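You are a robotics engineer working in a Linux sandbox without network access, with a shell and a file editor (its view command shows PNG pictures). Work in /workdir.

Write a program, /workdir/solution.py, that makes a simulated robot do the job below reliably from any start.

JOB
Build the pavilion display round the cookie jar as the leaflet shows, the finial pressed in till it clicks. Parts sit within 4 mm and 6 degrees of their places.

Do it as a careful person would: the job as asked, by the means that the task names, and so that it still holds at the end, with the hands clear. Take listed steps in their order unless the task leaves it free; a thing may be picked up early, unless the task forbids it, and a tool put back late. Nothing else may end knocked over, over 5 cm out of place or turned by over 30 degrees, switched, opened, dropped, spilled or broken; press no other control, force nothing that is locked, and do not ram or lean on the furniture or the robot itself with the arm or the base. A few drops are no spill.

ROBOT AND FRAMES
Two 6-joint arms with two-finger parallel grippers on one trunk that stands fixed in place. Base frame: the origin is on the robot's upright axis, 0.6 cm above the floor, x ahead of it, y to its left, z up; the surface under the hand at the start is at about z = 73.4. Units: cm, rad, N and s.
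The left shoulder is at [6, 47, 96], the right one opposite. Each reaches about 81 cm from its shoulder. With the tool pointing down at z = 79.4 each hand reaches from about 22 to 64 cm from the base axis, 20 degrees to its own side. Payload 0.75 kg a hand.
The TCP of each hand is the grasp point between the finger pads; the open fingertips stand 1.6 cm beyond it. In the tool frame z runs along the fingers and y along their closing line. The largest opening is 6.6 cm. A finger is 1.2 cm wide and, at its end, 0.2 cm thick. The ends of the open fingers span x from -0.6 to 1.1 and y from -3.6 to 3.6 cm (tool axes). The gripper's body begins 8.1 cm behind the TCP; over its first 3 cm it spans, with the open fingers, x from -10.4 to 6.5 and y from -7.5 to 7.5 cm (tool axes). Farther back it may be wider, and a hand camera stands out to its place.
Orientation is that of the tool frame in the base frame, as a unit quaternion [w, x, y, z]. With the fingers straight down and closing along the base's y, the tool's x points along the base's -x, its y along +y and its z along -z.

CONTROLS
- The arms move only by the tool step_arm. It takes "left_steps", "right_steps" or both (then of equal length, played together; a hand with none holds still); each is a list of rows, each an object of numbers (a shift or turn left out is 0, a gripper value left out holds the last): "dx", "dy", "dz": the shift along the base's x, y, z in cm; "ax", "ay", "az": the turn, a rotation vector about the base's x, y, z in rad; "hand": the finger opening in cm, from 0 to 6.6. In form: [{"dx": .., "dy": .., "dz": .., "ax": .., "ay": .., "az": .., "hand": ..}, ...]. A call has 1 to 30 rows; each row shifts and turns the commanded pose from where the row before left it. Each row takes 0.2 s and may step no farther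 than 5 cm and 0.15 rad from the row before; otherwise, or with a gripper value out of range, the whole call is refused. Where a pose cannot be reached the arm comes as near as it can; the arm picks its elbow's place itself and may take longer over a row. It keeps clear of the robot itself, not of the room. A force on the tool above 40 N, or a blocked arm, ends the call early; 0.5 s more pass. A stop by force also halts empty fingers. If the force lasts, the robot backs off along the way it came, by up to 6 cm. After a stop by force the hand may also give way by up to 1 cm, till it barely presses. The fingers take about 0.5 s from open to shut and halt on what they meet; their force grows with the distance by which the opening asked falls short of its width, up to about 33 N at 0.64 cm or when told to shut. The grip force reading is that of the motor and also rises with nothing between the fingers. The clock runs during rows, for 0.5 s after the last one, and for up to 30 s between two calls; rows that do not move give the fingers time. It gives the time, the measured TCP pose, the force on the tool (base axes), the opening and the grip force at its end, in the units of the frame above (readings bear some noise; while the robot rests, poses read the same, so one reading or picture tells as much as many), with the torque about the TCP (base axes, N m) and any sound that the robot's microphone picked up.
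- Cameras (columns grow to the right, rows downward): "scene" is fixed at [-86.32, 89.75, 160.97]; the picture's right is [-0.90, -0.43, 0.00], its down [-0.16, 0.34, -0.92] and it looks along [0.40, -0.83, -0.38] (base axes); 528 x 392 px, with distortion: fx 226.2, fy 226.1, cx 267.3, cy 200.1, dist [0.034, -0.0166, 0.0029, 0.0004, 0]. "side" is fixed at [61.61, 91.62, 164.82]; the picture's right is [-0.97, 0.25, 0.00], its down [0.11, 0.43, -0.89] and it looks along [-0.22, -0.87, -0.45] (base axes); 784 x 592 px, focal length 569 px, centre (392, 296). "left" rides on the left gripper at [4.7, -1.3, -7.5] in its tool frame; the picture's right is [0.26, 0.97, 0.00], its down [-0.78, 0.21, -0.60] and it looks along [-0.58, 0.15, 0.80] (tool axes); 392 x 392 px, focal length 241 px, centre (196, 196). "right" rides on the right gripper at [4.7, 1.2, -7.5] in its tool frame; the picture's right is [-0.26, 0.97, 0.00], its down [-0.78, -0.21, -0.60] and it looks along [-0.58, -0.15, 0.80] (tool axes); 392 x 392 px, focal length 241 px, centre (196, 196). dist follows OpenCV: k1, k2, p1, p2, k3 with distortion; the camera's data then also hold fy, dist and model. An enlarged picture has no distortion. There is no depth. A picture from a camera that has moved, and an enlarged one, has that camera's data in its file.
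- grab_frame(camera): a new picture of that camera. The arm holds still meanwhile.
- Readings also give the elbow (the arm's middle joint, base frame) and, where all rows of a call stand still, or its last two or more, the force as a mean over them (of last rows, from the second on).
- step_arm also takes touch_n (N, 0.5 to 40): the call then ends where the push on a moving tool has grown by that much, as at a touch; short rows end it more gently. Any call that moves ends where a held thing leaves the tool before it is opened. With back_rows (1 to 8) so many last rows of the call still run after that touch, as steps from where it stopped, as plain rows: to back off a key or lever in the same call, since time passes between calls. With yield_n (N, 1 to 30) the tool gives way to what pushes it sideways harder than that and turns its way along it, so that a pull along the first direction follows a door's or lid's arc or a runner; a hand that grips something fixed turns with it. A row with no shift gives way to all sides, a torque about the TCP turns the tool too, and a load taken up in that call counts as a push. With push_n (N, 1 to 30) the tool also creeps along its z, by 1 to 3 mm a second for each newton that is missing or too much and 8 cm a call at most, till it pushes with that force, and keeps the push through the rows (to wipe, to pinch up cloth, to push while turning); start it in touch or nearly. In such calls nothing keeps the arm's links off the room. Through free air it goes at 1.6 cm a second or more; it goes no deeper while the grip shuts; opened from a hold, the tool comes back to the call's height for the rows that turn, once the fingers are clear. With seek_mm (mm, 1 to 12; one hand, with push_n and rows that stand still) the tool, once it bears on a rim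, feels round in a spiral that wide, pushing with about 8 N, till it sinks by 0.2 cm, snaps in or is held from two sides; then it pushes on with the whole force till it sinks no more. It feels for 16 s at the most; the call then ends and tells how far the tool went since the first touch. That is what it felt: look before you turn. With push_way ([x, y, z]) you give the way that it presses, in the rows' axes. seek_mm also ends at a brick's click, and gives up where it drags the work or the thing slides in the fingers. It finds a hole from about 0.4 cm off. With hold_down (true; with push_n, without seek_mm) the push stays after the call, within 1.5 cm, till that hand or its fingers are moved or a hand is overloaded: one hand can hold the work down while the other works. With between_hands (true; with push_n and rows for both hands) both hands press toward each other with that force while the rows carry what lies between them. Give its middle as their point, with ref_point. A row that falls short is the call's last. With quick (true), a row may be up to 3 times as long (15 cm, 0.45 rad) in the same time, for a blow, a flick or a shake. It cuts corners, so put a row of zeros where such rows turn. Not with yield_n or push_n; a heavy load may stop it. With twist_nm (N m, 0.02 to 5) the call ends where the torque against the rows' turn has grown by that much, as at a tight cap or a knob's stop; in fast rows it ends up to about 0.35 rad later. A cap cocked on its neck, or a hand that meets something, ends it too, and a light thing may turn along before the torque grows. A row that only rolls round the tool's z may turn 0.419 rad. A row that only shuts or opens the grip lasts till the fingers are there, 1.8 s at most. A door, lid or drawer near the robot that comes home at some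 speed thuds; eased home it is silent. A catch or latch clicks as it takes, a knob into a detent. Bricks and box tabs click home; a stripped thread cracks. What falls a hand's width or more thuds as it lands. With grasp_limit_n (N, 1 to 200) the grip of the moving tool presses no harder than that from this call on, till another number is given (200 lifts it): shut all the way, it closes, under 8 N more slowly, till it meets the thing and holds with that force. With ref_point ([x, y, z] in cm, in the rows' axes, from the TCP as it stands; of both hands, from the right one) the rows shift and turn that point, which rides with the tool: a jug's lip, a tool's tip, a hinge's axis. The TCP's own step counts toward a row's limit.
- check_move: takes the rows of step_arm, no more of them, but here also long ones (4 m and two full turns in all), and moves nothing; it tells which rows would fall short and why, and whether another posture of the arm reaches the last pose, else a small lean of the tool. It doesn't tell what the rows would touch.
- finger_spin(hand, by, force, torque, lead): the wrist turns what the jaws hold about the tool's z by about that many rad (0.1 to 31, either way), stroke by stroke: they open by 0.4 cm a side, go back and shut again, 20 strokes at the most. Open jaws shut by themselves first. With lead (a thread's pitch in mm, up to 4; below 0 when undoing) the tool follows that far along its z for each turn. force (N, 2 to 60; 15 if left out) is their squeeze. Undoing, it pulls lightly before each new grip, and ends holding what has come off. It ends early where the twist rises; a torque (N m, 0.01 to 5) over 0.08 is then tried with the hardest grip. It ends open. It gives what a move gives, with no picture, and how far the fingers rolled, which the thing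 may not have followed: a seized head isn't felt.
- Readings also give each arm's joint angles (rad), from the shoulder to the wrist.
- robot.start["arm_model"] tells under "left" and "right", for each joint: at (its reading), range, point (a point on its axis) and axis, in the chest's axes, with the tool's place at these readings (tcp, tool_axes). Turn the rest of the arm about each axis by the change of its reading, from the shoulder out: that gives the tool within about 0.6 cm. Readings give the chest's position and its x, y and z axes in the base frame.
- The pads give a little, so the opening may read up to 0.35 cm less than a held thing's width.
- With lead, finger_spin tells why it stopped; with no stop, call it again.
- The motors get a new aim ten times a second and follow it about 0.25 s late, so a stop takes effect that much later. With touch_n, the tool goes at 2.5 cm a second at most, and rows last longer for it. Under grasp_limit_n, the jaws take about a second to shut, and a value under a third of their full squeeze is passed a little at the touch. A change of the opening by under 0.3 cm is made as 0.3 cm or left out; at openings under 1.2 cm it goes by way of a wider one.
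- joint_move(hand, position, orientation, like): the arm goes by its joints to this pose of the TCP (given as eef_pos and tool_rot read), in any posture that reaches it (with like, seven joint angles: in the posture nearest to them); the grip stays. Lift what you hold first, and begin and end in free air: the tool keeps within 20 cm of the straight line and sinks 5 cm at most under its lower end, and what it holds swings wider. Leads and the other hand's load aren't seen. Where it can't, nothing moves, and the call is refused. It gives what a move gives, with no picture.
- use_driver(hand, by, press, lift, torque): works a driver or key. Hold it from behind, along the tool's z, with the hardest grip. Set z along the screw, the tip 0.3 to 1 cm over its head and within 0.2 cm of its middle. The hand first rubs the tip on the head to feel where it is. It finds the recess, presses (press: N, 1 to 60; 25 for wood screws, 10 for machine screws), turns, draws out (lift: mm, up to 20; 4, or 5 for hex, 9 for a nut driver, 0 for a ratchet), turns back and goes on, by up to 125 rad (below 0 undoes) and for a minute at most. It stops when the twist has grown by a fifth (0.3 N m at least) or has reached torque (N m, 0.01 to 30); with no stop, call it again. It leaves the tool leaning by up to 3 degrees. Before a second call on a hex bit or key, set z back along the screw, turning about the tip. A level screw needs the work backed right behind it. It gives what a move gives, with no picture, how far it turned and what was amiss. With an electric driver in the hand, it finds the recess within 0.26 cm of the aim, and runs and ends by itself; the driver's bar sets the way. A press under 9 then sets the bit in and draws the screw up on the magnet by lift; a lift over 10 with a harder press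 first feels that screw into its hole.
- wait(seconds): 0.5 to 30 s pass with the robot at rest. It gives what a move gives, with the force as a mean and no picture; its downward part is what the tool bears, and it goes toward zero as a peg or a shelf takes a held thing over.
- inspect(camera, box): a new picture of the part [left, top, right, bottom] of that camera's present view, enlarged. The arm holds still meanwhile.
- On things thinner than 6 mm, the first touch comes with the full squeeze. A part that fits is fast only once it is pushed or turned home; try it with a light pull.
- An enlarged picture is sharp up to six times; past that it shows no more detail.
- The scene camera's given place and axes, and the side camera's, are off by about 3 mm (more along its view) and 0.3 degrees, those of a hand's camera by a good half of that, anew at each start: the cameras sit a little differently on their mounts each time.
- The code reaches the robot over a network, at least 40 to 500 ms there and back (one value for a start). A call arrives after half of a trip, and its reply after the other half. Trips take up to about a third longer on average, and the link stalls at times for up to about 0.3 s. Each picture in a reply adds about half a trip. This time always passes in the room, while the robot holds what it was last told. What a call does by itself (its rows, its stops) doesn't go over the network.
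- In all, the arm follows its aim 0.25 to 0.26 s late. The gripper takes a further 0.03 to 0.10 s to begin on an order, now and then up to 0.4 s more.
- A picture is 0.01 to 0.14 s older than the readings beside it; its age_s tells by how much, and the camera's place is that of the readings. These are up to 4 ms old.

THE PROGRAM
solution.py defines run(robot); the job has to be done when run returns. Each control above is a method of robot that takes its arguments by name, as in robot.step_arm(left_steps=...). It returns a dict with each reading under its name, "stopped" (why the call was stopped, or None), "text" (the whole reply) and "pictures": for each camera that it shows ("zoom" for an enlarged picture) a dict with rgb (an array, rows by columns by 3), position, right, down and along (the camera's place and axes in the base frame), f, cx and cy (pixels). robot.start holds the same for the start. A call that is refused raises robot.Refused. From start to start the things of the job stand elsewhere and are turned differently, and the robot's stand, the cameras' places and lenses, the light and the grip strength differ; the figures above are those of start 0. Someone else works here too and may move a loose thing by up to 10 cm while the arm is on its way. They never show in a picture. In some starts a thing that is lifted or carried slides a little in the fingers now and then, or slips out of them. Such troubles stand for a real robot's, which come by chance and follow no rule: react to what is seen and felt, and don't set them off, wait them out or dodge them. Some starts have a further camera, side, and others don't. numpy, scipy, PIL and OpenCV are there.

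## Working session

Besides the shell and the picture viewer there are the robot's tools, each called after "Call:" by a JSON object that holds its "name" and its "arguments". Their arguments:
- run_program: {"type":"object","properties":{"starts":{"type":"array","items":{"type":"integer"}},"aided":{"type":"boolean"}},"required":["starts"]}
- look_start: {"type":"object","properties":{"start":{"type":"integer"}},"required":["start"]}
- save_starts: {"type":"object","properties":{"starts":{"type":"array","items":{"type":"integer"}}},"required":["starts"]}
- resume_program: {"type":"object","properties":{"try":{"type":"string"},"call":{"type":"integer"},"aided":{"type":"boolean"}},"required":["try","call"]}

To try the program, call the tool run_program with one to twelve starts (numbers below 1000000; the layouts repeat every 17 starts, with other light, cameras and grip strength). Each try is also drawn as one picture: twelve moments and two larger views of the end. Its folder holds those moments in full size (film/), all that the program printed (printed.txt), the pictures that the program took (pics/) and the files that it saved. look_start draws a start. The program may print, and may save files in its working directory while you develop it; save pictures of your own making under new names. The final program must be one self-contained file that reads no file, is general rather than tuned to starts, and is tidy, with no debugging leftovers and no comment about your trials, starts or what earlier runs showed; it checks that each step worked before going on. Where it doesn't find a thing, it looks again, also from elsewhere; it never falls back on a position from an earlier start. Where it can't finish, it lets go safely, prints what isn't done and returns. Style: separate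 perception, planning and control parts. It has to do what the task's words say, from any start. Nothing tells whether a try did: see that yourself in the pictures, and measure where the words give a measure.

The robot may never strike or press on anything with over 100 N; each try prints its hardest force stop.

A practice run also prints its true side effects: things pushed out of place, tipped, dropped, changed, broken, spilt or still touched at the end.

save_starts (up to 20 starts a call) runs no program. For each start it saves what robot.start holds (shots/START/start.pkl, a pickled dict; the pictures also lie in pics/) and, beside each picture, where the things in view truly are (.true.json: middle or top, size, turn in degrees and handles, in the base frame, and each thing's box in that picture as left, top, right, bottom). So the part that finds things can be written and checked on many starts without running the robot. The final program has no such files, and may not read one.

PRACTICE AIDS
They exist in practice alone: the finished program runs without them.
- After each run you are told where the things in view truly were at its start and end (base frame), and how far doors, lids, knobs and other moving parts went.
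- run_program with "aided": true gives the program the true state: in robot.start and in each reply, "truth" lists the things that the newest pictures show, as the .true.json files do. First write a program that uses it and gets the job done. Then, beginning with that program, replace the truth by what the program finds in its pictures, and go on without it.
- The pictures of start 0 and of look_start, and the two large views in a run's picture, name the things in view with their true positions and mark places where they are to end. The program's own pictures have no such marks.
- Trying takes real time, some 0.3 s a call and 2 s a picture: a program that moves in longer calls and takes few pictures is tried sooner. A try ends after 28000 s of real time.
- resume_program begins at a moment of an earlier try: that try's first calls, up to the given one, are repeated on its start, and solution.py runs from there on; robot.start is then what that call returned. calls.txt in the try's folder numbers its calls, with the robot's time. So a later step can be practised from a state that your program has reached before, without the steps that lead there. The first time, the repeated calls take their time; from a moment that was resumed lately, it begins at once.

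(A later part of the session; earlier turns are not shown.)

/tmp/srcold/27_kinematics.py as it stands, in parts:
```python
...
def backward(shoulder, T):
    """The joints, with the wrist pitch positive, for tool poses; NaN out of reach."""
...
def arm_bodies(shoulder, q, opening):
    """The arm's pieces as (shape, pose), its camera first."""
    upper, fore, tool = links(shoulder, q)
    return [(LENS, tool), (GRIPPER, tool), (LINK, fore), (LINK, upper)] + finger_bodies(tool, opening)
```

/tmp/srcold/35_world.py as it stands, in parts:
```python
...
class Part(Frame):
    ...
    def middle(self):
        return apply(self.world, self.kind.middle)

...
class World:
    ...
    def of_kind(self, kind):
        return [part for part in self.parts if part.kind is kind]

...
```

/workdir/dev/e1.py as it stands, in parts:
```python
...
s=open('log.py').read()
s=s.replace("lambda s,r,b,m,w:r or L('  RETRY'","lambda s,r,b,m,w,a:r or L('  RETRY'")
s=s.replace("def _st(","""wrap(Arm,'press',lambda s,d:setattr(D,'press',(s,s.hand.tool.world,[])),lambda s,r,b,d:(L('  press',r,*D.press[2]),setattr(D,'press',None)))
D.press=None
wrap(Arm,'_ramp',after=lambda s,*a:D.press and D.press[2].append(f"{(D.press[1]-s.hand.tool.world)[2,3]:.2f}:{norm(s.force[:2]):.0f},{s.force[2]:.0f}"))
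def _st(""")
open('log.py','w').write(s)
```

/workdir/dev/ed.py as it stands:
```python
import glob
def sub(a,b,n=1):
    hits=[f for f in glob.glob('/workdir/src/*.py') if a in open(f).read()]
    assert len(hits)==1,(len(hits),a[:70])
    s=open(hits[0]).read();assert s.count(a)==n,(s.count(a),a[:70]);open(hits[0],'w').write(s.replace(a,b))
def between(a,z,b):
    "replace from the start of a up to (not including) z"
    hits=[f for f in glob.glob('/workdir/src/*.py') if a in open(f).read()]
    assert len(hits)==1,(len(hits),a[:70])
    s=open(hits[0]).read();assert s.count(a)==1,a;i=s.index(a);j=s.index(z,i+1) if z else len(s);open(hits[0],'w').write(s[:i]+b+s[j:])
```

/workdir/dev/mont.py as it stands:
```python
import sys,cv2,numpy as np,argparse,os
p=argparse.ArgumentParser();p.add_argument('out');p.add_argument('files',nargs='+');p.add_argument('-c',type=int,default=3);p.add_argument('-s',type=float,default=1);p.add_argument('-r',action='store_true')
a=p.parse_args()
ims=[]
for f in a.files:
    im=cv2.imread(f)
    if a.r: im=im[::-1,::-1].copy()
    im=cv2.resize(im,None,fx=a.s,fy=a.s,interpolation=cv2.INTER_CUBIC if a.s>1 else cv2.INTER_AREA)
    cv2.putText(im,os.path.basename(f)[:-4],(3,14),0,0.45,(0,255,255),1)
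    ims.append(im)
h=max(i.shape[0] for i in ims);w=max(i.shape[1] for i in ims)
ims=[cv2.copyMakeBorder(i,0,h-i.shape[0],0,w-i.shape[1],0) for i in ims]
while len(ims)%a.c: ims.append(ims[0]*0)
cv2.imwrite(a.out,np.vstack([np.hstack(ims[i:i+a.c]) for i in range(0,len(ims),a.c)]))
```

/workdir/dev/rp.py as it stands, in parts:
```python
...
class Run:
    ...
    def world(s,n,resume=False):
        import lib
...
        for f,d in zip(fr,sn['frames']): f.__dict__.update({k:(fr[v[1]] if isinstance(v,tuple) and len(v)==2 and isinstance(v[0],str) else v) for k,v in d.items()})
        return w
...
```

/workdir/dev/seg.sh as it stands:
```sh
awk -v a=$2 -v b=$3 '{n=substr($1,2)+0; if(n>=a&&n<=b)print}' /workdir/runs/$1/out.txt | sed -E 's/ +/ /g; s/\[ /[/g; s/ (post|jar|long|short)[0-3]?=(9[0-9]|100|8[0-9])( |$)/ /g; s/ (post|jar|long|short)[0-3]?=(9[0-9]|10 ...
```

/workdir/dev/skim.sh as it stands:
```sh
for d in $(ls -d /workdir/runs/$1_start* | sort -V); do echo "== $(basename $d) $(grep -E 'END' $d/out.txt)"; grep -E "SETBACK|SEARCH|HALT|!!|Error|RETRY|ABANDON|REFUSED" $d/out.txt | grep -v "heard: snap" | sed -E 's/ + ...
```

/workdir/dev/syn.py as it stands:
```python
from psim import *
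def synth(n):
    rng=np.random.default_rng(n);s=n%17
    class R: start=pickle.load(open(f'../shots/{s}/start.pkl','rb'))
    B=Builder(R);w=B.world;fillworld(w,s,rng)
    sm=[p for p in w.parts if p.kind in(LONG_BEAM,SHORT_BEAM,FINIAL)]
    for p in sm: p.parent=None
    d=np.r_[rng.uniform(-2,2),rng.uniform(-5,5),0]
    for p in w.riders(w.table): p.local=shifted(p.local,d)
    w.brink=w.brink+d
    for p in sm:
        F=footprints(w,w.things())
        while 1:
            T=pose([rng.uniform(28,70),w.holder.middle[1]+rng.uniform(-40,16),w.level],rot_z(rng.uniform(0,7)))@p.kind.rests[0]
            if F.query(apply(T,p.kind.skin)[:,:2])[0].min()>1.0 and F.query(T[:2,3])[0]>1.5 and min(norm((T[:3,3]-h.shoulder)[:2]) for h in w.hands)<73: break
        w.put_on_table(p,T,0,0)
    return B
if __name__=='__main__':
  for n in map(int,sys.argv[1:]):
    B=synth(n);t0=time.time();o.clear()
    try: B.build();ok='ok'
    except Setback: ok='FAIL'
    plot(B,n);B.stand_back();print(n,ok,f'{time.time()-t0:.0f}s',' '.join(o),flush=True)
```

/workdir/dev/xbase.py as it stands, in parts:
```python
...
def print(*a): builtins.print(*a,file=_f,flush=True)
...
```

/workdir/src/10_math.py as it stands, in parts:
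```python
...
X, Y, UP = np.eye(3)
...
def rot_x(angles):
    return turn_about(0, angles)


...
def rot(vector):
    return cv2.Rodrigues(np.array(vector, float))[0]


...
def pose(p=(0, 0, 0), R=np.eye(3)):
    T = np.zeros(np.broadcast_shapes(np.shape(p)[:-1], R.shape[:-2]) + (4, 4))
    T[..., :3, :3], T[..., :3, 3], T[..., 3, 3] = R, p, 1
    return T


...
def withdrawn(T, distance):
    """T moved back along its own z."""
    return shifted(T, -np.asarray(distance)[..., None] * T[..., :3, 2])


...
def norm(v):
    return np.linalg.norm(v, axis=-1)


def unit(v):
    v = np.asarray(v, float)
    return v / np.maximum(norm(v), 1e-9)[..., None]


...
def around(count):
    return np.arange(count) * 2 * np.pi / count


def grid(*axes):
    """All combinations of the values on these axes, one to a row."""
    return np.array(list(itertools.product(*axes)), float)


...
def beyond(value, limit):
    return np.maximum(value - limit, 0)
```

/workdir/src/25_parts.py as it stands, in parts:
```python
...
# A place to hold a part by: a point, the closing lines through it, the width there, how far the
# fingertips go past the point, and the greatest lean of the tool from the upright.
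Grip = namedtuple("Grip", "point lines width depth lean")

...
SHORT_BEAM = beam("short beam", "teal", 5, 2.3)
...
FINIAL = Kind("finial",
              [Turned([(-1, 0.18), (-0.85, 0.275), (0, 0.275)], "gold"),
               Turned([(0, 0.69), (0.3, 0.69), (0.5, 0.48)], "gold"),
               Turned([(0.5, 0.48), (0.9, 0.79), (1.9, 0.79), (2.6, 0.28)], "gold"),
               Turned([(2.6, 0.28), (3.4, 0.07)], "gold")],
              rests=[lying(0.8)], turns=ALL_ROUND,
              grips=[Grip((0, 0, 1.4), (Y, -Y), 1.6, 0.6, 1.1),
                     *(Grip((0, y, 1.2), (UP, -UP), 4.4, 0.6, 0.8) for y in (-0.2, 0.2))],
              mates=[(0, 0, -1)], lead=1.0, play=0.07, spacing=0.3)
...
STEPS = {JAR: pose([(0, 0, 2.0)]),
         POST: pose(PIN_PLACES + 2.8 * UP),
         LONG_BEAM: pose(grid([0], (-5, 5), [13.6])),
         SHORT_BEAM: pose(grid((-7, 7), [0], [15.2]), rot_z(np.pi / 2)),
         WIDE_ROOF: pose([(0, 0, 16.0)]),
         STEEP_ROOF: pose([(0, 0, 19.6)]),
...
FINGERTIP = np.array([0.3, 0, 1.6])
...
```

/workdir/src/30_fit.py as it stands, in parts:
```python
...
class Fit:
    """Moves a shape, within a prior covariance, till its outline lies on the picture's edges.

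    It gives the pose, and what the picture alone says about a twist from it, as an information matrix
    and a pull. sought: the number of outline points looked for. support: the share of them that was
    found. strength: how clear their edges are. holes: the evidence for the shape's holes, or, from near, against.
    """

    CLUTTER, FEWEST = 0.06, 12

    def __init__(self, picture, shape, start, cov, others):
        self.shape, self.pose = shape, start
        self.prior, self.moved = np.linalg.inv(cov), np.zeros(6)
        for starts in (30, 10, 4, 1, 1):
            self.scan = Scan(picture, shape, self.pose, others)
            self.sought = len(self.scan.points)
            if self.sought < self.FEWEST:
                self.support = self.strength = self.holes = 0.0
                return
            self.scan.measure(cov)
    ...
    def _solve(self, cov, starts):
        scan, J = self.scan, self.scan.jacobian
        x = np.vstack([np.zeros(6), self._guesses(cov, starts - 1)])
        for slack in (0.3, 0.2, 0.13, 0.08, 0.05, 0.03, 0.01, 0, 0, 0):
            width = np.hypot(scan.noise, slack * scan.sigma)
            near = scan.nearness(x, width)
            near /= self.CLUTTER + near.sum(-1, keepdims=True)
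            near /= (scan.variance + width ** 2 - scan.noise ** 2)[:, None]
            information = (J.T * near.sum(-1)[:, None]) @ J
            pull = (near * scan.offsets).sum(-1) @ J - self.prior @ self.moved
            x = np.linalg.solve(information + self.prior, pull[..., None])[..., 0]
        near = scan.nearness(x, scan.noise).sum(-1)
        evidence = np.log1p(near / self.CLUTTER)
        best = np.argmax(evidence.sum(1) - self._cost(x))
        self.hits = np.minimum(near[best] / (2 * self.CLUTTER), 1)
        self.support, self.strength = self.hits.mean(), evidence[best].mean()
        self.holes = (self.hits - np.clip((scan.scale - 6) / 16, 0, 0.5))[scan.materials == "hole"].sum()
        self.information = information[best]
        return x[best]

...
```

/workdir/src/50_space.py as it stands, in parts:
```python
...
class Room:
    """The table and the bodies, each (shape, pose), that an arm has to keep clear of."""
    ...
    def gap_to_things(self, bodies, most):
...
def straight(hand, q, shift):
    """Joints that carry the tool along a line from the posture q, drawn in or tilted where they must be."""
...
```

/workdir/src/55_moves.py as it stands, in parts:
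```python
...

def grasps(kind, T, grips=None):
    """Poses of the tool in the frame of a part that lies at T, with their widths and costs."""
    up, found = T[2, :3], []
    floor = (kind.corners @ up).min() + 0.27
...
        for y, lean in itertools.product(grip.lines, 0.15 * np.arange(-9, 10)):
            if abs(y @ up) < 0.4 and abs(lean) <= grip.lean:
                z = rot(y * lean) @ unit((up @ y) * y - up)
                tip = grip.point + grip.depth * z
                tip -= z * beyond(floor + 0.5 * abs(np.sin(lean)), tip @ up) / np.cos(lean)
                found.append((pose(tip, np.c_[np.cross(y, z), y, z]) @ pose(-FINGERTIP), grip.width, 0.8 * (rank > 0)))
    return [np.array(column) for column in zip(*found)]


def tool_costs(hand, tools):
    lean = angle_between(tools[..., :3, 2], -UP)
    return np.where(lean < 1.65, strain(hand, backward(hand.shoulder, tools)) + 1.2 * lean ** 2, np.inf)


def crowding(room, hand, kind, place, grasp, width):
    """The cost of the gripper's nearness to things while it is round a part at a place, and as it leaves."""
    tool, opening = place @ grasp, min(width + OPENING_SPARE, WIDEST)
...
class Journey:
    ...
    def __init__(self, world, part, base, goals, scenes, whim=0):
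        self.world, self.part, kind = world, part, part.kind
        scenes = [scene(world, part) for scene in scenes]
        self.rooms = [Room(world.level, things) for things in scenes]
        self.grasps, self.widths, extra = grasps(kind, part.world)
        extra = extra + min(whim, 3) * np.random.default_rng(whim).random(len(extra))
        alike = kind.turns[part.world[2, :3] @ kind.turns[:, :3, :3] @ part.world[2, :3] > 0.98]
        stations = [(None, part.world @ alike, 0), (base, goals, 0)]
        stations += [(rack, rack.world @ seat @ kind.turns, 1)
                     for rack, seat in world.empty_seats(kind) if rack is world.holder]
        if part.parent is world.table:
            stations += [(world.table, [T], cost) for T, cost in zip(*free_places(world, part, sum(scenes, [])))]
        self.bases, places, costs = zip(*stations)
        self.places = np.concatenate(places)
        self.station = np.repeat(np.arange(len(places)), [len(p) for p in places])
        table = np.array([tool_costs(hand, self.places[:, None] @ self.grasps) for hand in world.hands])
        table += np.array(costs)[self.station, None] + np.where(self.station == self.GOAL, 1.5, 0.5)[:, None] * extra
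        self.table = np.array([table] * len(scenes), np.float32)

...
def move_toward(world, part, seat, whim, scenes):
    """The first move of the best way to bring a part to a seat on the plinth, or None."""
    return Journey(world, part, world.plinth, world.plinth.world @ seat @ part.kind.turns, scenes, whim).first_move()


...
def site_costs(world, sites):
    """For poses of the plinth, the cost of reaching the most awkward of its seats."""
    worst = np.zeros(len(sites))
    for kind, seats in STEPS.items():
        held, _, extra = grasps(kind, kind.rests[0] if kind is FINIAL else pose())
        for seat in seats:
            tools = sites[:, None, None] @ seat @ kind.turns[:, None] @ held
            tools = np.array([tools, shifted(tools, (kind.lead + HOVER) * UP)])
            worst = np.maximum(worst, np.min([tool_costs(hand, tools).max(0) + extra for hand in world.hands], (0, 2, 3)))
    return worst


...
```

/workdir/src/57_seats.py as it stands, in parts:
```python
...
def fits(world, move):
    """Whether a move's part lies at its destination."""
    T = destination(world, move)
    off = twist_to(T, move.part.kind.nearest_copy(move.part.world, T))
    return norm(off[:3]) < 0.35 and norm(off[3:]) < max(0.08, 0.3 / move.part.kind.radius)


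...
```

```bash
cd /workdir; sh dev/skim.sh 021; for d in runs/021_*; do grep -E "PRESS|press " $d/out.txt | sed -E 's/ +/ /g; s/open.*//' | cut -c1-300 | sed "s/^/$(basename $d | sed s/021_start//) /"; done
```

```text
== 021_start1012 [888] END t=1296 real=1618 cpu=65
[115] SEARCH short1 [60.34 15.86 74.3 ];
== 021_start1013 [757] END t=1348 real=1876 cpu=58
[103] SEARCH short0 [ 55.89 -15.54 74.39];[491] SEARCH short1 [50.83 6.24 74.33];
== 021_start1014 [474] END t=635 real=564 cpu=56
[104] SEARCH short1 [ 52.96 -16.84 73.69];[471] SETBACK no short beam can be brought to its seat;[471] SETBACK no short beam can be brought to its seat;[471] SETBACK no short beam can be brought to its seat;[471] SETBACK no short beam can be brought to its seat;[471] SETBACK no short beam can be brought to its seat;[471] SETBACK no short beam can be brought to its seat;[471] SETBACK no short beam can be brought to its seat;
== 021_start1015 [802] END t=1039 real=1557 cpu=64
[105] SEARCH long0 [47.9 12.04 73.76];[125] SEARCH short0 [ 56.32 -14.4 73.76];
== 021_start1016 [733] END t=999 real=1527 cpu=53
[48] SETBACK the cookie jar is not where it was;[676] RETRY finial;
== 021_start1017 [902] END t=1273 real=1761 cpu=67
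[57] SEARCH plinth [51.79 -3.91 75.6 ];[102] SEARCH plinth [47.41 -3.56 75.58];[161] SEARCH short0 [64.58 26.53 74.95];[398] RETRY post2;[504] RETRY long0;
== 021_start1018 [757] END t=963 real=1313 cpu=54

== 021_start1019 [857] END t=1095 real=1487 cpu=62
[291] RETRY post0;
== 021_start1021 [822] END t=1164 real=1070 cpu=62
[101] SEARCH long1 [59.24 -6.19 74.94];[652] SETBACK the steep roof is not home;[655] SETBACK the steep roof is not where it was;[655] SEARCH steep [ 36.15 -24.55 98.27];[671] SETBACK the steep roof is not where it was;[671] SEARCH steep [ 36.19 -25.03 98.34];[721] SETBACK no steep roof can be found;[721] SEARCH steep [ 36.19 -25.03 98.34];[771] SETBACK no steep roof can be found;[771] SEARCH steep [ 36.19 -25.03 98.34];[821] SETBACK no steep roof can be found;[821] SETBACK no steep roof can be found;
== 021_start1022 [869] END t=1347 real=1739 cpu=63
[131] SEARCH plinth [ 48.8 -14.03 74.58];
== 021_start1023 [808] END t=1068 real=1634 cpu=64
[112] SEARCH short0 [ 60.22 -15.15 74.51];[130] SEARCH short0 [ 54.58 -19.37 74.53];[148] SEARCH short0 [ 62.31 -21.17 74.54];[222] SETBACK the left arm has no clear way;[647] RETRY wide;[805] SETBACK the right arm stopped short;
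== 021_start170013 [712] END t=977 real=1346 cpu=54
[125] RETRY post3;[501] SETBACK the short beam is not where it was;[501] SEARCH short0 [46.3 0.48 74.22];
1012 [856] PRESS finial right cost 2.1 lean 1.05>1.05 
1012 [881] press True 0.83 -0.00/0.0:7 0.02/0.0:8 0.01/0.1:11 0.06/0.2:9 0.15/0.2:13 0.22/0.1:8 0.19/0.1:4
1013 [733] PRESS finial right cost 0.0 lean 0.00>0.00 
1013 [751] press True 0.93 -0.00/0.1:12 0.09/0.1:16 0.16/0.1:20 0.16/0.1:11
1015 [774] PRESS finial right cost 0.4 lean 0.15>0.15 
1015 [796] press True 0.86 -0.02/0.1:7 0.04/0.1:10 0.10/0.1:18 0.07/0.0:16 0.19/0.1:16 0.19/0.1:1
1016 [705] PRESS finial right cost 0.0 lean 0.00>0.00 
1016 [727] press True 0.95 0.00/0.0:14 0.01/0.0:17 0.02/0.1:20 0.02/0.1:13 0.02/0.2:10 0.02/0.2:14 0.07/0.0:15 0.04/0.0:8
1017 [859] PRESS finial right cost 2.2 lean 1.05>1.05 
1017 [896] press True 0.85 0.00/0.0:6 -0.04/0.1:9 -0.04/0.1:11 0.07/0.1:10 0.12/0.0:9 0.04/0.1:12 0.12/0.1:13 0.12/0.1:12 0.12/0.1:14 0.04/0.1:13 -0.02/0.1:13 0.11/0.1:13 0.10/0.1:15 0.19/0.1:3
1018 [731] PRESS finial right cost 0.0 lean 0.01>0.00 
1018 [751] press True 0.97 0.00/0.0:12 0.18/0.1:19 0.20/0.0:21 0.27/0.0:23 0.27/0.0:11
1019 [824] PRESS finial right cost 2.1 lean 1.06>1.06 
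1019 [851] press True 0.84 -0.10/0.0:7 0.01/0.1:11 -0.01/0.1:8 -0.01/0.1:9 0.08/0.0:8 0.05/0.1:6
1022 [839] PRESS finial right cost 2.1 lean 1.05>1.05 
1022 [863] press True 0.77 0.01/0.0:7 0.10/0.1:11 0.14/0.1:10 0.23/0.1:12 0.23/0.1:7
1023 [773] PRESS finial right cost 2.1 lean 1.06>1.06 
170013 [682] PRESS finial right cost 0.0 lean 0.00>0.00 
170013 [706] press True 1.12 0.06/0.1:15 0.08/0.1:16 0.08/0.2:8 0.08/0.2:10 0.14/0.1:11 0.13/0.1:13 0.18/0.0:21 0.21/0.1:23 0.39/0.1:30 0.31/0.1:12
```

```bash
cd /workdir; sh dev/seg.sh 021_start1023 773 810 330; echo; sh dev/seg.sh 021_start1023 205 226 200; echo;  sh dev/seg.sh 021_start1021 618 680 240
```

```text
[773] see #773l plinth=94w steep=95 #772r plinth=91w wide=100 steep=93
[773] see #773l finial=98/0.16(-0.4,-0.3,0.0) #772r finial=97 #773l finial=96 #772r finial=91
[773] DONE [-0.07 -0.07 0.06 0. -0. 0. ]
[773] PRESS finial right cost 2.1 lean 1.06>1.06 open 3.0 at [51.08 -6.55 103.67] to plinth [0. -0. 28.7] t=1022 real=1226 cpu=63
[778] see #778r plinth=87w/0.16(0.7,-0.2,0.0) wide=96 steep=61 holder=72w finial=93
[779] settle True 1 [-0.09 0.06 -0.2 ]
[781] glide -0.08 2 [-0.02 0.07 -0.04] [-14. -6.7 -3.5]
[782] see #782r plinth=83w wide=98 steep=61 holder=73w finial=91
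[785] glide 0.05 3 [0.08 -0.04 0.03] [-13.9 -7.4 -3.5]
[791] glide 0.56 5 [-0.01 0.13 0.57] [-3.7 -2.6 1.7]
[805] !! step_arm stopped in row 1 (right hand): the held thing left the tool; the commanded pose is now the measured one ['heard: snap', 'stopped in row 1 (right hand): the held thing left the tool; the commanded pose is now the measured one']
[805] SETBACK the right arm stopped short
[806] anchor right [0. -0.49 -0.54 0.33 0.48 0.1 ]
[808] BELIEF [('plinth', [50.99, -6.46, 75.09]), ('leafle', [83.91, -45.04, 87.03]), ('wide', [51.09, -6.59, 92.42]), ('steep', [51.12, -6.57, 97.82]), ('holder', [37.79, 19.2, 74.95]), ('post0', [45.81, -13.39, 82.67]), ('post1', [56.21, 0.34, 82.66]), ('post2', [46.24, 0.63, 82.68]), ('post3', [55.84, -13.63, 82.62]), ('long0'
[808] END t=1068 real=1634 cpu=64

[205] settle True 1 [0.01 0.08 -0.07]
[206] glide 0.05 1 [-0.24 -0.11 0.07] [2. -1.3 4.4]
[207] see #207l plinth=93w leafle=98w wide=84w holder=93w long1=93w short0=93w short1=100w 
[215] glide 0.01 8 [0.02 0.01 0.02] [-7.2 6.3 2.6]
[216] held 1.54
[221] glide -0.07 5 [0.1 0.02 0.07] [-1.7 0.8 -6.8]
[221] SET post2 left cost 0.7 lean 0.30>0.30 open 3.8 at [38.02 19.19 85.31] to plinth [7. 5. 2.8] t=315 real=275 cpu=34
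[222] see #222l post2=90w/0.33(-0.6,-0.2,0.2)
[222] SETBACK the left arm has no clear way
[222] SET post2 left cost 0.7 lean 0.34>0.30 open 3.8 at [37.95 19.15 85.48] to plinth [7. 5. 2.8] t=315 real=275 cpu=34
[223] see #223l post2=89w/0.01(-0.6,-0.2,0.2)
[226] see #226r plinth=96w holder=78w post2=97w/0.13(-0.4,-0.2,0.2) long0=100w long1=66w short1=100w 

[618] glide -0.10 2 [-0.16 0.11 -0.12] [0.3 0.3 4.5]
[619] see #619r leafle=100 steep=86w
[622] glide -0.07 3 [-0.1 0.01 -0.07] [0.8 -0.9 4.1]
[623] held 1.46
[626] glide 0.05 3 [0.01 0. -0.05] [0.4 -0.7 -8.3]
[626] SET steep right cost 0.0 lean 0.00>0.00 open 3.7 at [30.04 -62.74 79.98] to plinth [0. 0. 19.6] t=800 real=762 cpu=44
[627] see #627r steep=90w/0.12(0.4,-0.0,0.1)
[631] see #631l plinth=98w leafle=96w/0.18 wide=97 steep=92w/0.28(0.4,0.3,-0.0)
[631] glide 0.34 0 [0.18 0.11 -0.27] [2.3 1.3 4.1]
[633] see #633l plinth=99w/0.24(0.3,1.5,-0.0) wide=98 steep=94w/0.20(0.4,0.3,-0.1) #632r plinth=100w/0.20(0.3,1.6,0.0) wide=100 steep=83w/0.09(0.4,0.3,-0.1)
[633] misfit [0.12 -0.01 4.41] [0.11 -0.01 4.36] [0.12 0. 4.47] [0.11 0. 4.42] inhand [-0.18 -0.02 0. -0.01 -0. -0. ]
[635] glide -0.05 2 [-0.09 0.03 -0.03] [10.1 7.2 2.7]
[637] see #637l plinth=100w wide=99 steep=82w/0.09(0.3,0.1,-0.2) #636r plinth=100w wide=100 steep=83w/0.07(0.3,0.1,-0.2)
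[637] misfit [-0.1 0.09 2.35] [-0.1 0.09 2.32] [-0.1 0.09 2.38] [-0.1 0.09 2.34] inhand [-0.21 -0.04 0.03 -0.02 -0. -0. ]
[638] settle True 1 [0. -0.05 -0.06]
[640] glide -0.01 2 [-0.06 0.01 -0.01] [1.1 1.2 5.5]
[642] see #642l plinth=99w wide=100 steep=98w/0.08(0.3,0.1,-0.2) #641r plinth=100w wide=100 steep=81w/0.07(0.3,0.1,-0.2)
[642] misfit [-0.1 0.09 1.35] [-0.08 0.09 1.33] [-0.1 0.06 1.34] [-0.08 0.06 1.33] inhand [-0.2 -0.03 0.03 -0.02 -0.01 -0. ]
[645] glide 0.12 3 [-0.05 -0.06 0.12] [1.6 1.1 4.6]
[645] letgo [-0.05 -0.06 -0.13] [-0.05 -0.06 -0.13] [-0.05 -0.06 -0.13] [-0.05 -0.06 -0.13]
[650] glide -0.14 3 [-0.04 -0.05 0.14] [-7.5 -5.4 -6.4]
[652] see #652l plinth=99w wide=100 #651r plinth=85w wide=100
[652] see #652l steep=99/0.36(0.4,0.5,-0.0) #651r steep?58
[652] SETBACK the steep roof is not home
[652] PICK steep right cost 0.4 lean 0.02>0.00 open 3.7 at [36.16 -24.48 98.27] to plinth [-0. 0. 19.6] t=829 real=885 cpu=46
[655] see #655r plinth=81w leafle=100/0.25 wide=100 steep?58
[655] LOSE steep
[655] SETBACK the steep roof is not where it was
[655] SEARCH steep [36.15 -24.55 98.27]
[658] see #658r plinth=81w leafle=100 wide=80 holder=100w #658nospot:steep67/40
[660] see #660r plinth=96w leafle=100w/0.18 wide=96 finial=88w
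[662] see #662r plinth=85w wide=83 holder=100w #662nospot:steep53/31
[664] see #664r plinth=81w wide=82 finial=95w #664nospot:steep80/39
[666] see #666r plinth=95w leafle=100w/0.26 wide=94 finial=90w
[668] see #668r plinth=76w wide=65 finial=87w #668SPOT:steep88/38(0.4,-0.0,0.0)
[668] PICK steep right cost 0.5 lean 0.30>0.31 open 3.7 at [36.18 -25.03 98.34] to plinth [0. 0. 19.6] t=853 real=900 cpu=48
[671] see #671r plinth=86w leafle=100 wide=100 steep?56 holder=98w
[671] LOSE steep
[671] SETBACK the steep roof is not where it was
[671] SEARCH steep [36.19 -25.03 98.34]
[674] see #674r plinth=80w leafle=100 wide=81 holder=100w #674nospot:steep70/40
[676] see #676r plinth=96w leafle=93w wide=98 finial=82w
[678] see #678r plinth=90w leafle=100 wide=90 holder=100w #678nospot:steep66/34
[680] see #680r plinth=94w leafle=100/0.16 wide=93 holder=100w finial=93w
```

```bash
cd /workdir; cat dev/rp.py; ls runs/021_start1021/f06[3-7]*; grep -E "PICK|DRAW|SURV" runs/021_start1014/out.txt | sed -E 's/ +/ /g' | cut -c1-200
```

```text
from lib import *
import zlib,copy
KIT_NEW=KIT;KIT_OLD=KIT[:5]+(JAR,)+KIT[5:-2]+KIT[-1:]
class Run:
    def __init__(s,name):
        s.dir=f'/workdir/runs/{name}';d=pickle.loads(zlib.decompress(open(s.dir+'/snaps.pkz','rb').read()));s.start,s.snaps=d['start'],d['snaps']
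        fs=sorted([f for f in glob.glob(s.dir+'/pics/*.png') if not os.path.basename(f).startswith('000')],key=lambda f:int(os.path.basename(f).split('_')[0]))
        ns=sorted(n for n,v in s.snaps.items() if 'hand' in v);s.files=dict(zip(ns,fs[len(fs)-len(ns):]))
    def world(s,n,resume=False):
        import lib
        lib.KIT=KIT_OLD if s.dir.split('/')[-1]<'019' else KIT_NEW
        w=new_world(s.start);lib.KIT=KIT_NEW;sn=s.snaps[n];sn=sn['resume'] if resume or 'cov' not in sn else sn;fr=list(w.rows);w.cov=sn['cov'].astype(float);w.cov+=1e-7*np.eye(len(w.cov))
        for f,d in zip(fr,sn['frames']): f.__dict__.update({k:(fr[v[1]] if isinstance(v,tuple) and len(v)==2 and isinstance(v[0],str) else v) for k,v in d.items()})
        return w
    def pic(s,n,w=None):
        w=w or s.world(n);sn=s.snaps[n];i=int(sn['hand']=='right')
        return w,Picture(dict(sn['cam'],rgb=cv2.imread(s.files[n])[...,::-1]),w.hands[i],sn['gains'][i])
runs/021_start1021/f0631.jpg
runs/021_start1021/f0632.jpg
runs/021_start1021/f0633.jpg
runs/021_start1021/f0636.jpg
runs/021_start1021/f0637.jpg
runs/021_start1021/f0641.jpg
runs/021_start1021/f0642.jpg
runs/021_start1021/f0651.jpg
runs/021_start1021/f0652.jpg
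runs/021_start1021/f0655.jpg
runs/021_start1021/f0658.jpg
runs/021_start1021/f0660.jpg
runs/021_start1021/f0662.jpg
runs/021_start1021/f0664.jpg
runs/021_start1021/f0666.jpg
runs/021_start1021/f0668.jpg
runs/021_start1021/f0671.jpg
runs/021_start1021/f0674.jpg
runs/021_start1021/f0676.jpg
runs/021_start1021/f0678.jpg
[47] SURVEYED 72.91 [array([-0.3, 0.1, 0.1, 1.6, 0.6, 3.9]), array([-0.3, 0.1, 0. , 0.9, 0.5, 0.6])] lost []
[47] PICK jar right cost 0.1 lean 0.15>0.15 open 6.6 at [ 29.93 -43.33 75.76] to plinth [0. 0. 2.] t=61 real=61 cpu=9
[88] DRAW short1 right [ 60. -13.02 73.68] [-7.03 -3.82 0. ] lean 0.50
[108] PICK post2 right cost 0.0 lean 0.00>0.00 open 3.8 at [31.15 -3.86 81.42] to plinth [7. 5. 2.8] t=149 real=164 cpu=29
[167] PICK post3 right cost 0.0 lean 0.00>0.00 open 3.8 at [31.01 -8.34 81.46] to plinth [ 7. -5. 2.8] t=227 real=221 cpu=31
[221] PICK post1 right cost 0.0 lean 0.00>0.00 open 3.8 at [31.26 0.64 81.45] to plinth [-7. 5. 2.8] t=292 real=270 cpu=33
[274] PICK post0 right cost 0.3 lean 0.15>0.15 open 3.8 at [31.41 5.16 81.46] to plinth [-7. -5. 2.8] t=354 real=318 cpu=35
[327] PICK long0 right cost 0.8 lean 0.45>0.45 open 3.8 at [ 67.78 -31.25 73.68] to plinth [-0. 5. 13.6] t=420 real=372 cpu=37
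[379] PICK long1 right cost 3.1 lean 0.60>0.60 open 3.8 at [45.29 8.52 73.68] to plinth [ 0. -5. 13.6] t=484 real=430 cpu=40
[428] PICK short1 right cost 3.0 lean 0.60>0.60 open 3.8 at [ 53.21 -18.05 73.71] to plinth [ 7. 0. 15.2] t=550 real=493 cpu=45
```

```bash
cd /workdir; python dev/mont.py /tmp/m.png runs/021_start1021/f{0642,0651,0652,0655,0660,0664}.jpg -c 3 -s 0.75
```

```text
(no output)
```

View /tmp/m.png

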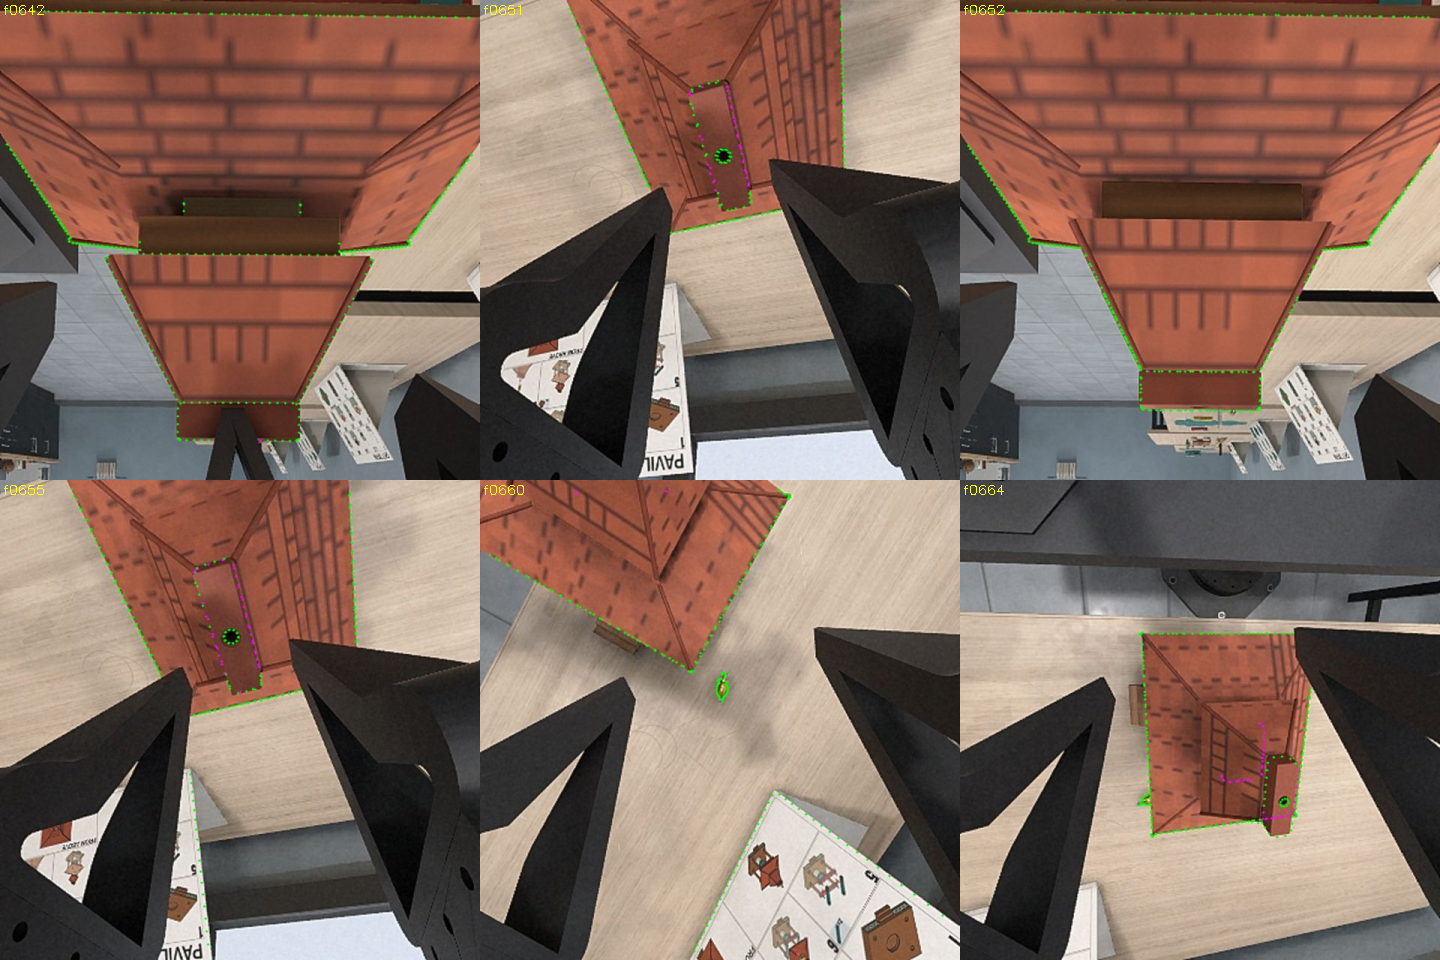

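```bash
cd /workdir/dev; cat > t24.py <<'EOF'
from rp import *
import lib
R=Run('021_start1014')
for n in (47,108,428):
    w=R.world(n,True);w.brink=R.snaps[n]['resume']['brink']
    p=min(w.of_kind(SHORT_BEAM),key=lambda p:p.middle[0]);print(n,p.middle,w.plinth.middle)
    for seat in STEPS[SHORT_BEAM]:
        for sc in ([present],[foreseen],[present,foreseen]):
            m=move_toward(w,p,seat,0,sc)
            if m:
                tool=p.world@m.grasp;room=Room(w.level,sc[0](w,p))
                q=backward(m.hand.shoulder,np.array([tool,withdrawn(tool,2.5),withdrawn(tool,5)]))
                g=[round(room.gap_to_things(arm_bodies(m.hand.shoulder,j,m.opening),3),2) for j in [*q[:2],*straight(m.hand,q[2],12*UP)[::3]]]
            print('  ',seat[:3,3],[s.__name__ for s in sc],m and (round(m.cost,1),m.hand.name,m.base is w.table,tool[:3,2].round(2),g))
EOF
python t24.py | sed 's/np.float[0-9]*//g'
```

```text
47 [ 26.694 -25.273  73.714] [ 40.737 -28.76   74.312]
   [-7.   0.  15.2] ['present'] ((5.7), 'right', False, array([-0.05, -0.43, -0.9 ]), [(0.29), (0.91), (1.37), (2.14), 3, 3])
   [-7.   0.  15.2] ['foreseen'] None
   [-7.   0.  15.2] ['present', 'foreseen'] ((8.2), 'right', True, array([-0.05, -0.43, -0.9 ]), [(0.29), (0.91), (1.37), (2.14), 3, 3])
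   [ 7.   0.  15.2] ['present'] ((5.7), 'right', False, array([-0.05, -0.43, -0.9 ]), [(0.29), (0.91), (1.37), (2.14), 3, 3])
   [ 7.   0.  15.2] ['foreseen'] None
   [ 7.   0.  15.2] ['present', 'foreseen'] ((8.2), 'right', True, array([-0.05, -0.43, -0.9 ]), [(0.29), (0.91), (1.37), (2.14), 3, 3])
108 [ 26.66  -25.338  73.676] [ 40.666 -28.802  74.268]
   [-7.   0.  15.2] ['present'] None
   [-7.   0.  15.2] ['foreseen'] None
   [-7.   0.  15.2] ['present', 'foreseen'] None
   [ 7.   0.  15.2] ['present'] None
   [ 7.   0.  15.2] ['foreseen'] None
   [ 7.   0.  15.2] ['present', 'foreseen'] None
428 [ 26.662 -25.364  73.725] [ 40.609 -28.654  74.317]
   [-7.   0.  15.2] ['present'] None
   [-7.   0.  15.2] ['foreseen'] None
   [-7.   0.  15.2] ['present', 'foreseen'] None
   [ 7.   0.  15.2] ['present'] None
   [ 7.   0.  15.2] ['foreseen'] None
   [ 7.   0.  15.2] ['present', 'foreseen'] None
```

```bash
cd /workdir/dev; cat > /tmp/e.py <<'EOF'
from ed import *
sub('''# fingertips go past the point, and the greatest lean of the tool from the upright.
Grip = namedtuple("Grip", "point lines width depth lean")''','''# fingertips go past the point, and the greatest lean of the tool from the upright. A rough grip may
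# turn the part in the fingers, so it serves only to lay the part down elsewhere.
Grip = namedtuple("Grip", "point lines width depth lean rough", defaults=[False])''')
sub('''                     *(Grip((0, y, 1.2), (UP, -UP), 4.4, 0.6, 0.8) for y in (-0.2, 0.2))],''',
'''                     Grip((0, 0, 1.4), rot_x(grid((-0.45, 0.45), around(2)).sum(1)) @ Y, 1.8, 0.6, 0.9, rough=True),
                     *(Grip((0, y, 1.2), (UP, -UP), 4.4, 0.6, 0.9, rough=True) for y in (-0.2, 0.2))],''')
between('''def grasps(''','''def tool_costs''','''def grasps(kind, T, grips=None):
    """Poses of the tool in the frame of a part that lies at T, with their widths, costs and roughness.

    Round a low part the tool may also be canted a little, to keep the gripper's body off what stands beside it.
    """
    up, found = T[2, :3], []
    floor = (kind.corners @ up).min() + 0.27
    for rank, grip in enumerate(grips or kind.grips):
        cants = (0, -0.1, 0.1) if grip.point @ up < floor + 1 and not grip.rough else (0,)
        for line, lean, cant in itertools.product(grip.lines, 0.15 * np.arange(-9, 10), cants):
            if abs(line @ up) < 0.4 and abs(lean) <= grip.lean:
                y = rot(cant * np.cross(line, up)) @ line
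                z = rot(y * lean) @ unit((up @ y) * y - up)
                tip = grip.point + grip.depth * z
                tip -= z * beyond(floor + 0.5 * abs(np.sin(lean)) + 2 * abs(cant), tip @ up) / np.cos(lean)
                found.append((pose(tip, np.c_[np.cross(y, z), y, z]) @ pose(-FINGERTIP), grip.width,
                              0.8 * (rank > 0) + 10 * abs(cant), grip.rough or cant != 0))
    return [np.array(column) for column in zip(*found)]


''')
sub("self.grasps, self.widths, extra = grasps(kind, part.world)","self.grasps, self.widths, extra, rough = grasps(kind, part.world)")
sub('''        self.table = np.array([table] * len(scenes), np.float32)''','''        table[:, np.outer([self.bases[station] is not world.table for station in self.station], rough)] = np.inf
        self.table = np.array([table] * len(scenes), np.float32)''')
sub('''        held, _, extra = grasps(kind, kind.rests[0] if kind is FINIAL else pose())
''','''        held, _, extra, rough = grasps(kind, kind.rests[0] if kind is FINIAL else pose())
        held, extra = held[~rough], extra[~rough]
''')
sub("return norm(off[:3]) < 0.35 and","return norm(off[:2]) < 0.7 and abs(off[2]) < 0.35 and")
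sub('''        self.support, self.strength = self.hits.mean(), evidence[best].mean()
''','''        misses = (1 - self.hits) * np.where(scan.materials == "ridge", self.FAINT, 1)
        self.support, self.strength = self.hits.sum() / (self.hits + misses).sum(), evidence[best].mean()
''')
sub('''    CLUTTER, FEWEST = 0.06, 12
''','''    CLUTTER, FEWEST = 0.06, 12
    # The ridge stands out little from the tiles, so a miss on its outline counts only for this much.
    FAINT = 0.4
''')
EOF
PYTHONPATH=. python /tmp/e.py; time python t24.py | sed 's/np.float[0-9]*//g' | head -14; (python syn.py 111 117 129 > /tmp/a.txt & python syn.py 139 159 165 > /tmp/b.txt; wait); cat /tmp/a.txt /tmp/b.txt | cut -c1-420; python mont.py /tmp/m.png /tmp/p{111,117,129,139,159,165}.png -c 3 -s 1
```

```text
47 [ 26.694 -25.273  73.714] [ 40.737 -28.76   74.312]
   [-7.   0.  15.2] ['present'] ((5.7), 'right', False, array([-0.05, -0.43, -0.9 ]), [(0.29), (0.91), (1.37), (2.14), 3, 3])
   [-7.   0.  15.2] ['foreseen'] None
   [-7.   0.  15.2] ['present', 'foreseen'] ((8.2), 'right', True, array([-0.05, -0.43, -0.9 ]), [(0.29), (0.91), (1.37), (2.14), 3, 3])
   [ 7.   0.  15.2] ['present'] ((5.7), 'right', False, array([-0.05, -0.43, -0.9 ]), [(0.29), (0.91), (1.37), (2.14), 3, 3])
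   [ 7.   0.  15.2] ['foreseen'] None
   [ 7.   0.  15.2] ['present', 'foreseen'] ((8.2), 'right', True, array([-0.05, -0.43, -0.9 ]), [(0.29), (0.91), (1.37), (2.14), 3, 3])
108 [ 26.66  -25.338  73.676] [ 40.666 -28.802  74.268]
   [-7.   0.  15.2] ['present'] None
   [-7.   0.  15.2] ['foreseen'] None
   [-7.   0.  15.2] ['present', 'foreseen'] None
   [ 7.   0.  15.2] ['present'] None
   [ 7.   0.  15.2] ['foreseen'] None
   [ 7.   0.  15.2] ['present', 'foreseen'] None
111 FAIL 32s co:r0(0.1) po:r1(0.5) po:r0(0.3) po:r1(0.5) po:r1(0.6) lo:r5(0.6) lo:l6(0.0)* lo:r2(0.6) sh:r1(0.3) <NO SHORT BEAM CAN BE BROUGHT TO ITS SEAT>
117 FAIL 51s co:r0(0.0) DRAW-lo:l[-7.  4.] DRAW-sh:r[-8. -2.] po:r0(0.0) po:r0(0.3) po:r1(0.5) po:r2(0.6) lo:r0(0.0) lo:l5(0.5)* lo:r0(0.0) sh:r1(0.0) sh:r1(0.4) wi:r0(0.0) st:r0(0.1) <NO FINIAL CAN BE BROUGHT TO ITS SEAT>
129 FAIL 52s co:r0(0.1) po:r0(0.1) po:r0(0.3) po:r1(0.5) po:r2(0.6) lo:l4(0.1)* lo:r1(0.3) lo:l7(0.6)* lo:r0(0.3) sh:r0(0.1) sh:l10(0.9)* sh:r0(0.0) wi:r0(0.0) st:r0(0.1) <NO FINIAL CAN BE BROUGHT TO ITS SEAT>
139 FAIL 37s DRAW-pl:l[-2. -2.] co:r0(0.3) sh:r4(0.3)* po:l1(0.5) po:r4(0.9) po:l0(0.1) po:l2(0.6) lo:l5(0.8) lo:r4(0.1) sh:l1(0.5) sh:r0(0.1) wi:r2(0.6) st:r3(0.8) <NO FINIAL CAN BE BROUGHT TO ITS SEAT>
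159 FAIL 77s co:r0(0.0) lo:l11(0.5)* lo:r5(0.6)* DRAW-sh:r[-2. -8.] sh:r4(0.5)* po:l1(0.4) po:r2(0.6) po:l0(0.1) po:l1(0.4) lo:l1(0.3) lo:r0(0.0) sh:r1(0.3) sh:l1(0.3) wi:r1(0.1) st:r1(0.3) <NO FINIAL CAN BE BROUGHT TO ITS SEAT>
165 FAIL 47s co:r0(0.0) po:l1(0.6) po:r1(0.6) po:l0(0.3) po:l4(0.8) lo:l3(0.7) <NO LONG BEAM CAN BE BROUGHT TO ITS SEAT>
real	0m34.357s
user	0m32.387s
sys	0m1.942s
```

View /tmp/m.png

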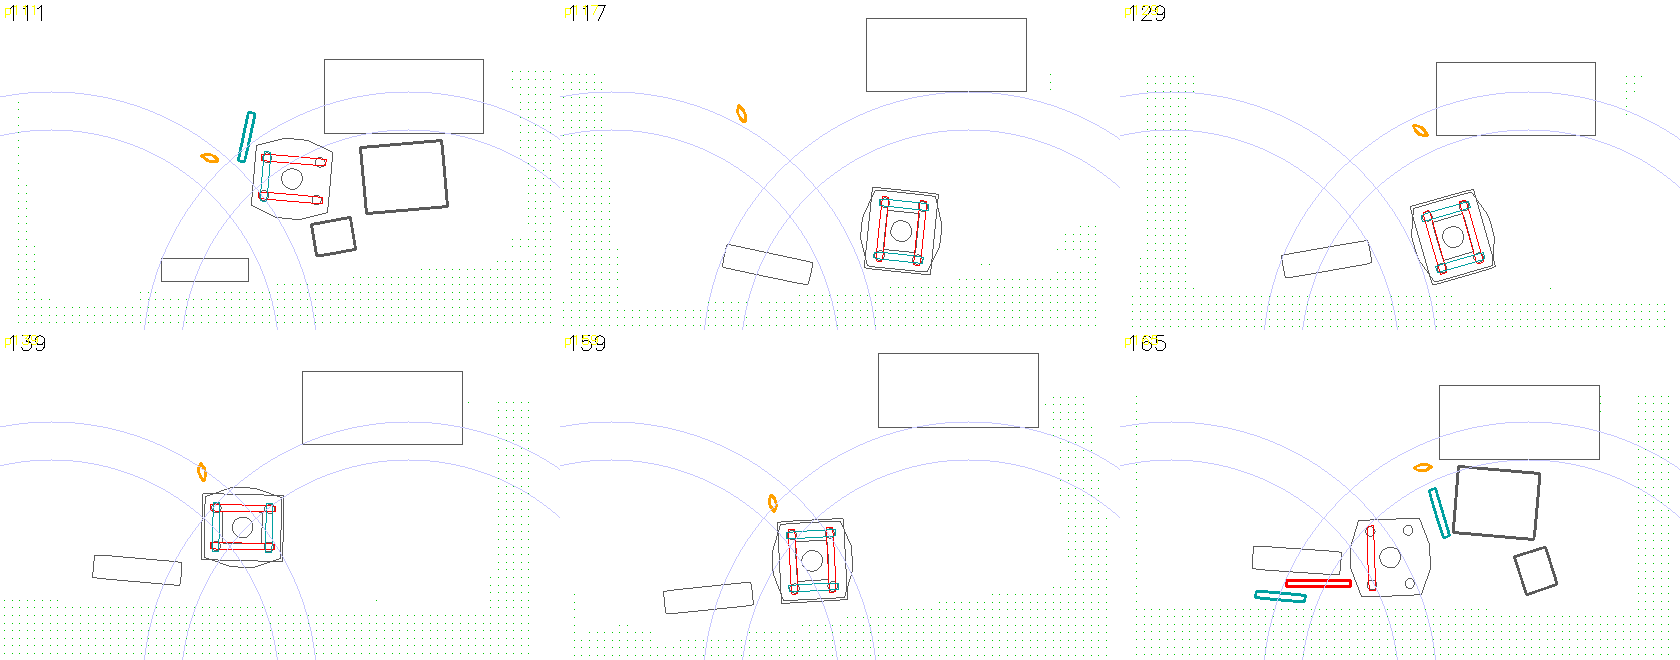

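```bash
cd /workdir/dev; cat > /tmp/e.py <<'EOF'
from ed import *
sub("self.bases[station] is not world.table for","isinstance(self.bases[station], Part) for")
EOF
PYTHONPATH=. python /tmp/e.py; time python t24.py | sed 's/np.float[0-9]*//g' | head -14; (python syn.py 111 117 129 > /tmp/a.txt & python syn.py 139 159 165 > /tmp/b.txt; wait); cat /tmp/a.txt /tmp/b.txt | cut -c1-420
```

```text
47 [ 26.694 -25.273  73.714] [ 40.737 -28.76   74.312]
   [-7.   0.  15.2] ['present'] ((5.7), 'right', False, array([-0.05, -0.43, -0.9 ]), [(0.29), (0.91), (1.37), (2.14), 3, 3])
   [-7.   0.  15.2] ['foreseen'] None
   [-7.   0.  15.2] ['present', 'foreseen'] ((6.2), 'right', True, array([-0.12, -0.14, -0.98]), [(0.39), (1.33), (2.27), 3, 3, 3])
   [ 7.   0.  15.2] ['present'] ((5.7), 'right', False, array([-0.05, -0.43, -0.9 ]), [(0.29), (0.91), (1.37), (2.14), 3, 3])
   [ 7.   0.  15.2] ['foreseen'] None
   [ 7.   0.  15.2] ['present', 'foreseen'] ((6.2), 'right', True, array([-0.12, -0.14, -0.98]), [(0.39), (1.33), (2.27), 3, 3, 3])
108 [ 26.66  -25.338  73.676] [ 40.666 -28.802  74.268]
   [-7.   0.  15.2] ['present'] ((6.4), 'right', True, array([-0.12, -0.14, -0.98]), [(0.35), (1.29), (2.22), 3, 3, 3])
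   [-7.   0.  15.2] ['foreseen'] None
   [-7.   0.  15.2] ['present', 'foreseen'] ((6.4), 'right', True, array([-0.12, -0.14, -0.98]), [(0.35), (1.29), (2.22), 3, 3, 3])
   [ 7.   0.  15.2] ['present'] ((6.4), 'right', True, array([-0.12, -0.14, -0.98]), [(0.35), (1.29), (2.22), 3, 3, 3])
   [ 7.   0.  15.2] ['foreseen'] None
   [ 7.   0.  15.2] ['present', 'foreseen'] ((6.4), 'right', True, array([-0.12, -0.14, -0.98]), [(0.35), (1.29), (2.22), 3, 3, 3])
111 FAIL 34s co:r0(0.1) po:r1(0.5) po:r0(0.3) po:r1(0.5) po:r1(0.6) lo:r5(0.6) lo:l6(0.0)* lo:r2(0.6) sh:r1(0.3) <NO SHORT BEAM CAN BE BROUGHT TO ITS SEAT>
117 FAIL 50s co:r0(0.0) DRAW-lo:l[-7.  4.] DRAW-sh:r[-8. -2.] po:r0(0.0) po:r0(0.3) po:r1(0.5) po:r2(0.6) lo:r0(0.0) lo:l5(0.3)* lo:r0(0.1) sh:r1(0.0) sh:r1(0.4) wi:r0(0.0) st:r0(0.1) <NO FINIAL CAN BE BROUGHT TO ITS SEAT>
129 ok 81s co:r0(0.1) fi:r9(0.5>0.5)* po:r0(0.1) po:r0(0.3) po:r1(0.5) po:r2(0.6) lo:l4(0.1)* lo:r1(0.3) lo:l7(0.6)* lo:r0(0.3) sh:r0(0.1) sh:l8(0.6)* sh:r0(0.0) wi:r0(0.0) st:r0(0.1) fi:r2(0.6>1.0) PRESS:r0(0.00)
139 ok 39s DRAW-pl:l[-2. -2.] co:r0(0.3) sh:r4(0.3)* fi:l11(0.6>0.6)* po:l1(0.5) po:r4(0.9) po:l0(0.1) po:l2(0.6) lo:l5(0.8) lo:r4(0.1) sh:l1(0.5) sh:r0(0.1) wi:r2(0.6) st:r3(0.8) fi:l2(0.6>1.0) PRESS:r2(1.05)
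159 ok 82s co:r0(0.0) lo:l11(0.5)* lo:r5(0.6)* DRAW-sh:r[-2. -8.] sh:r4(0.5)* po:l1(0.4) po:r2(0.6) po:l0(0.1) po:l1(0.4) lo:l1(0.3) lo:r0(0.0) sh:r1(0.3) sh:l1(0.3) wi:r1(0.1) st:r1(0.3) fi:l7(0.6>0.6)* fi:l2(0.6>1.0) PRESS:r2(1.05)
165 FAIL 144s co:r0(0.0) lo:l12(0.5)* lo:r6(0.6)* po:l1(0.6) po:r1(0.6) po:l0(0.3) po:l4(0.8) lo:r0(0.1) <NO LONG BEAM CAN BE BROUGHT TO ITS SEAT>
real	0m59.712s
user	0m56.797s
sys	0m2.892s
```

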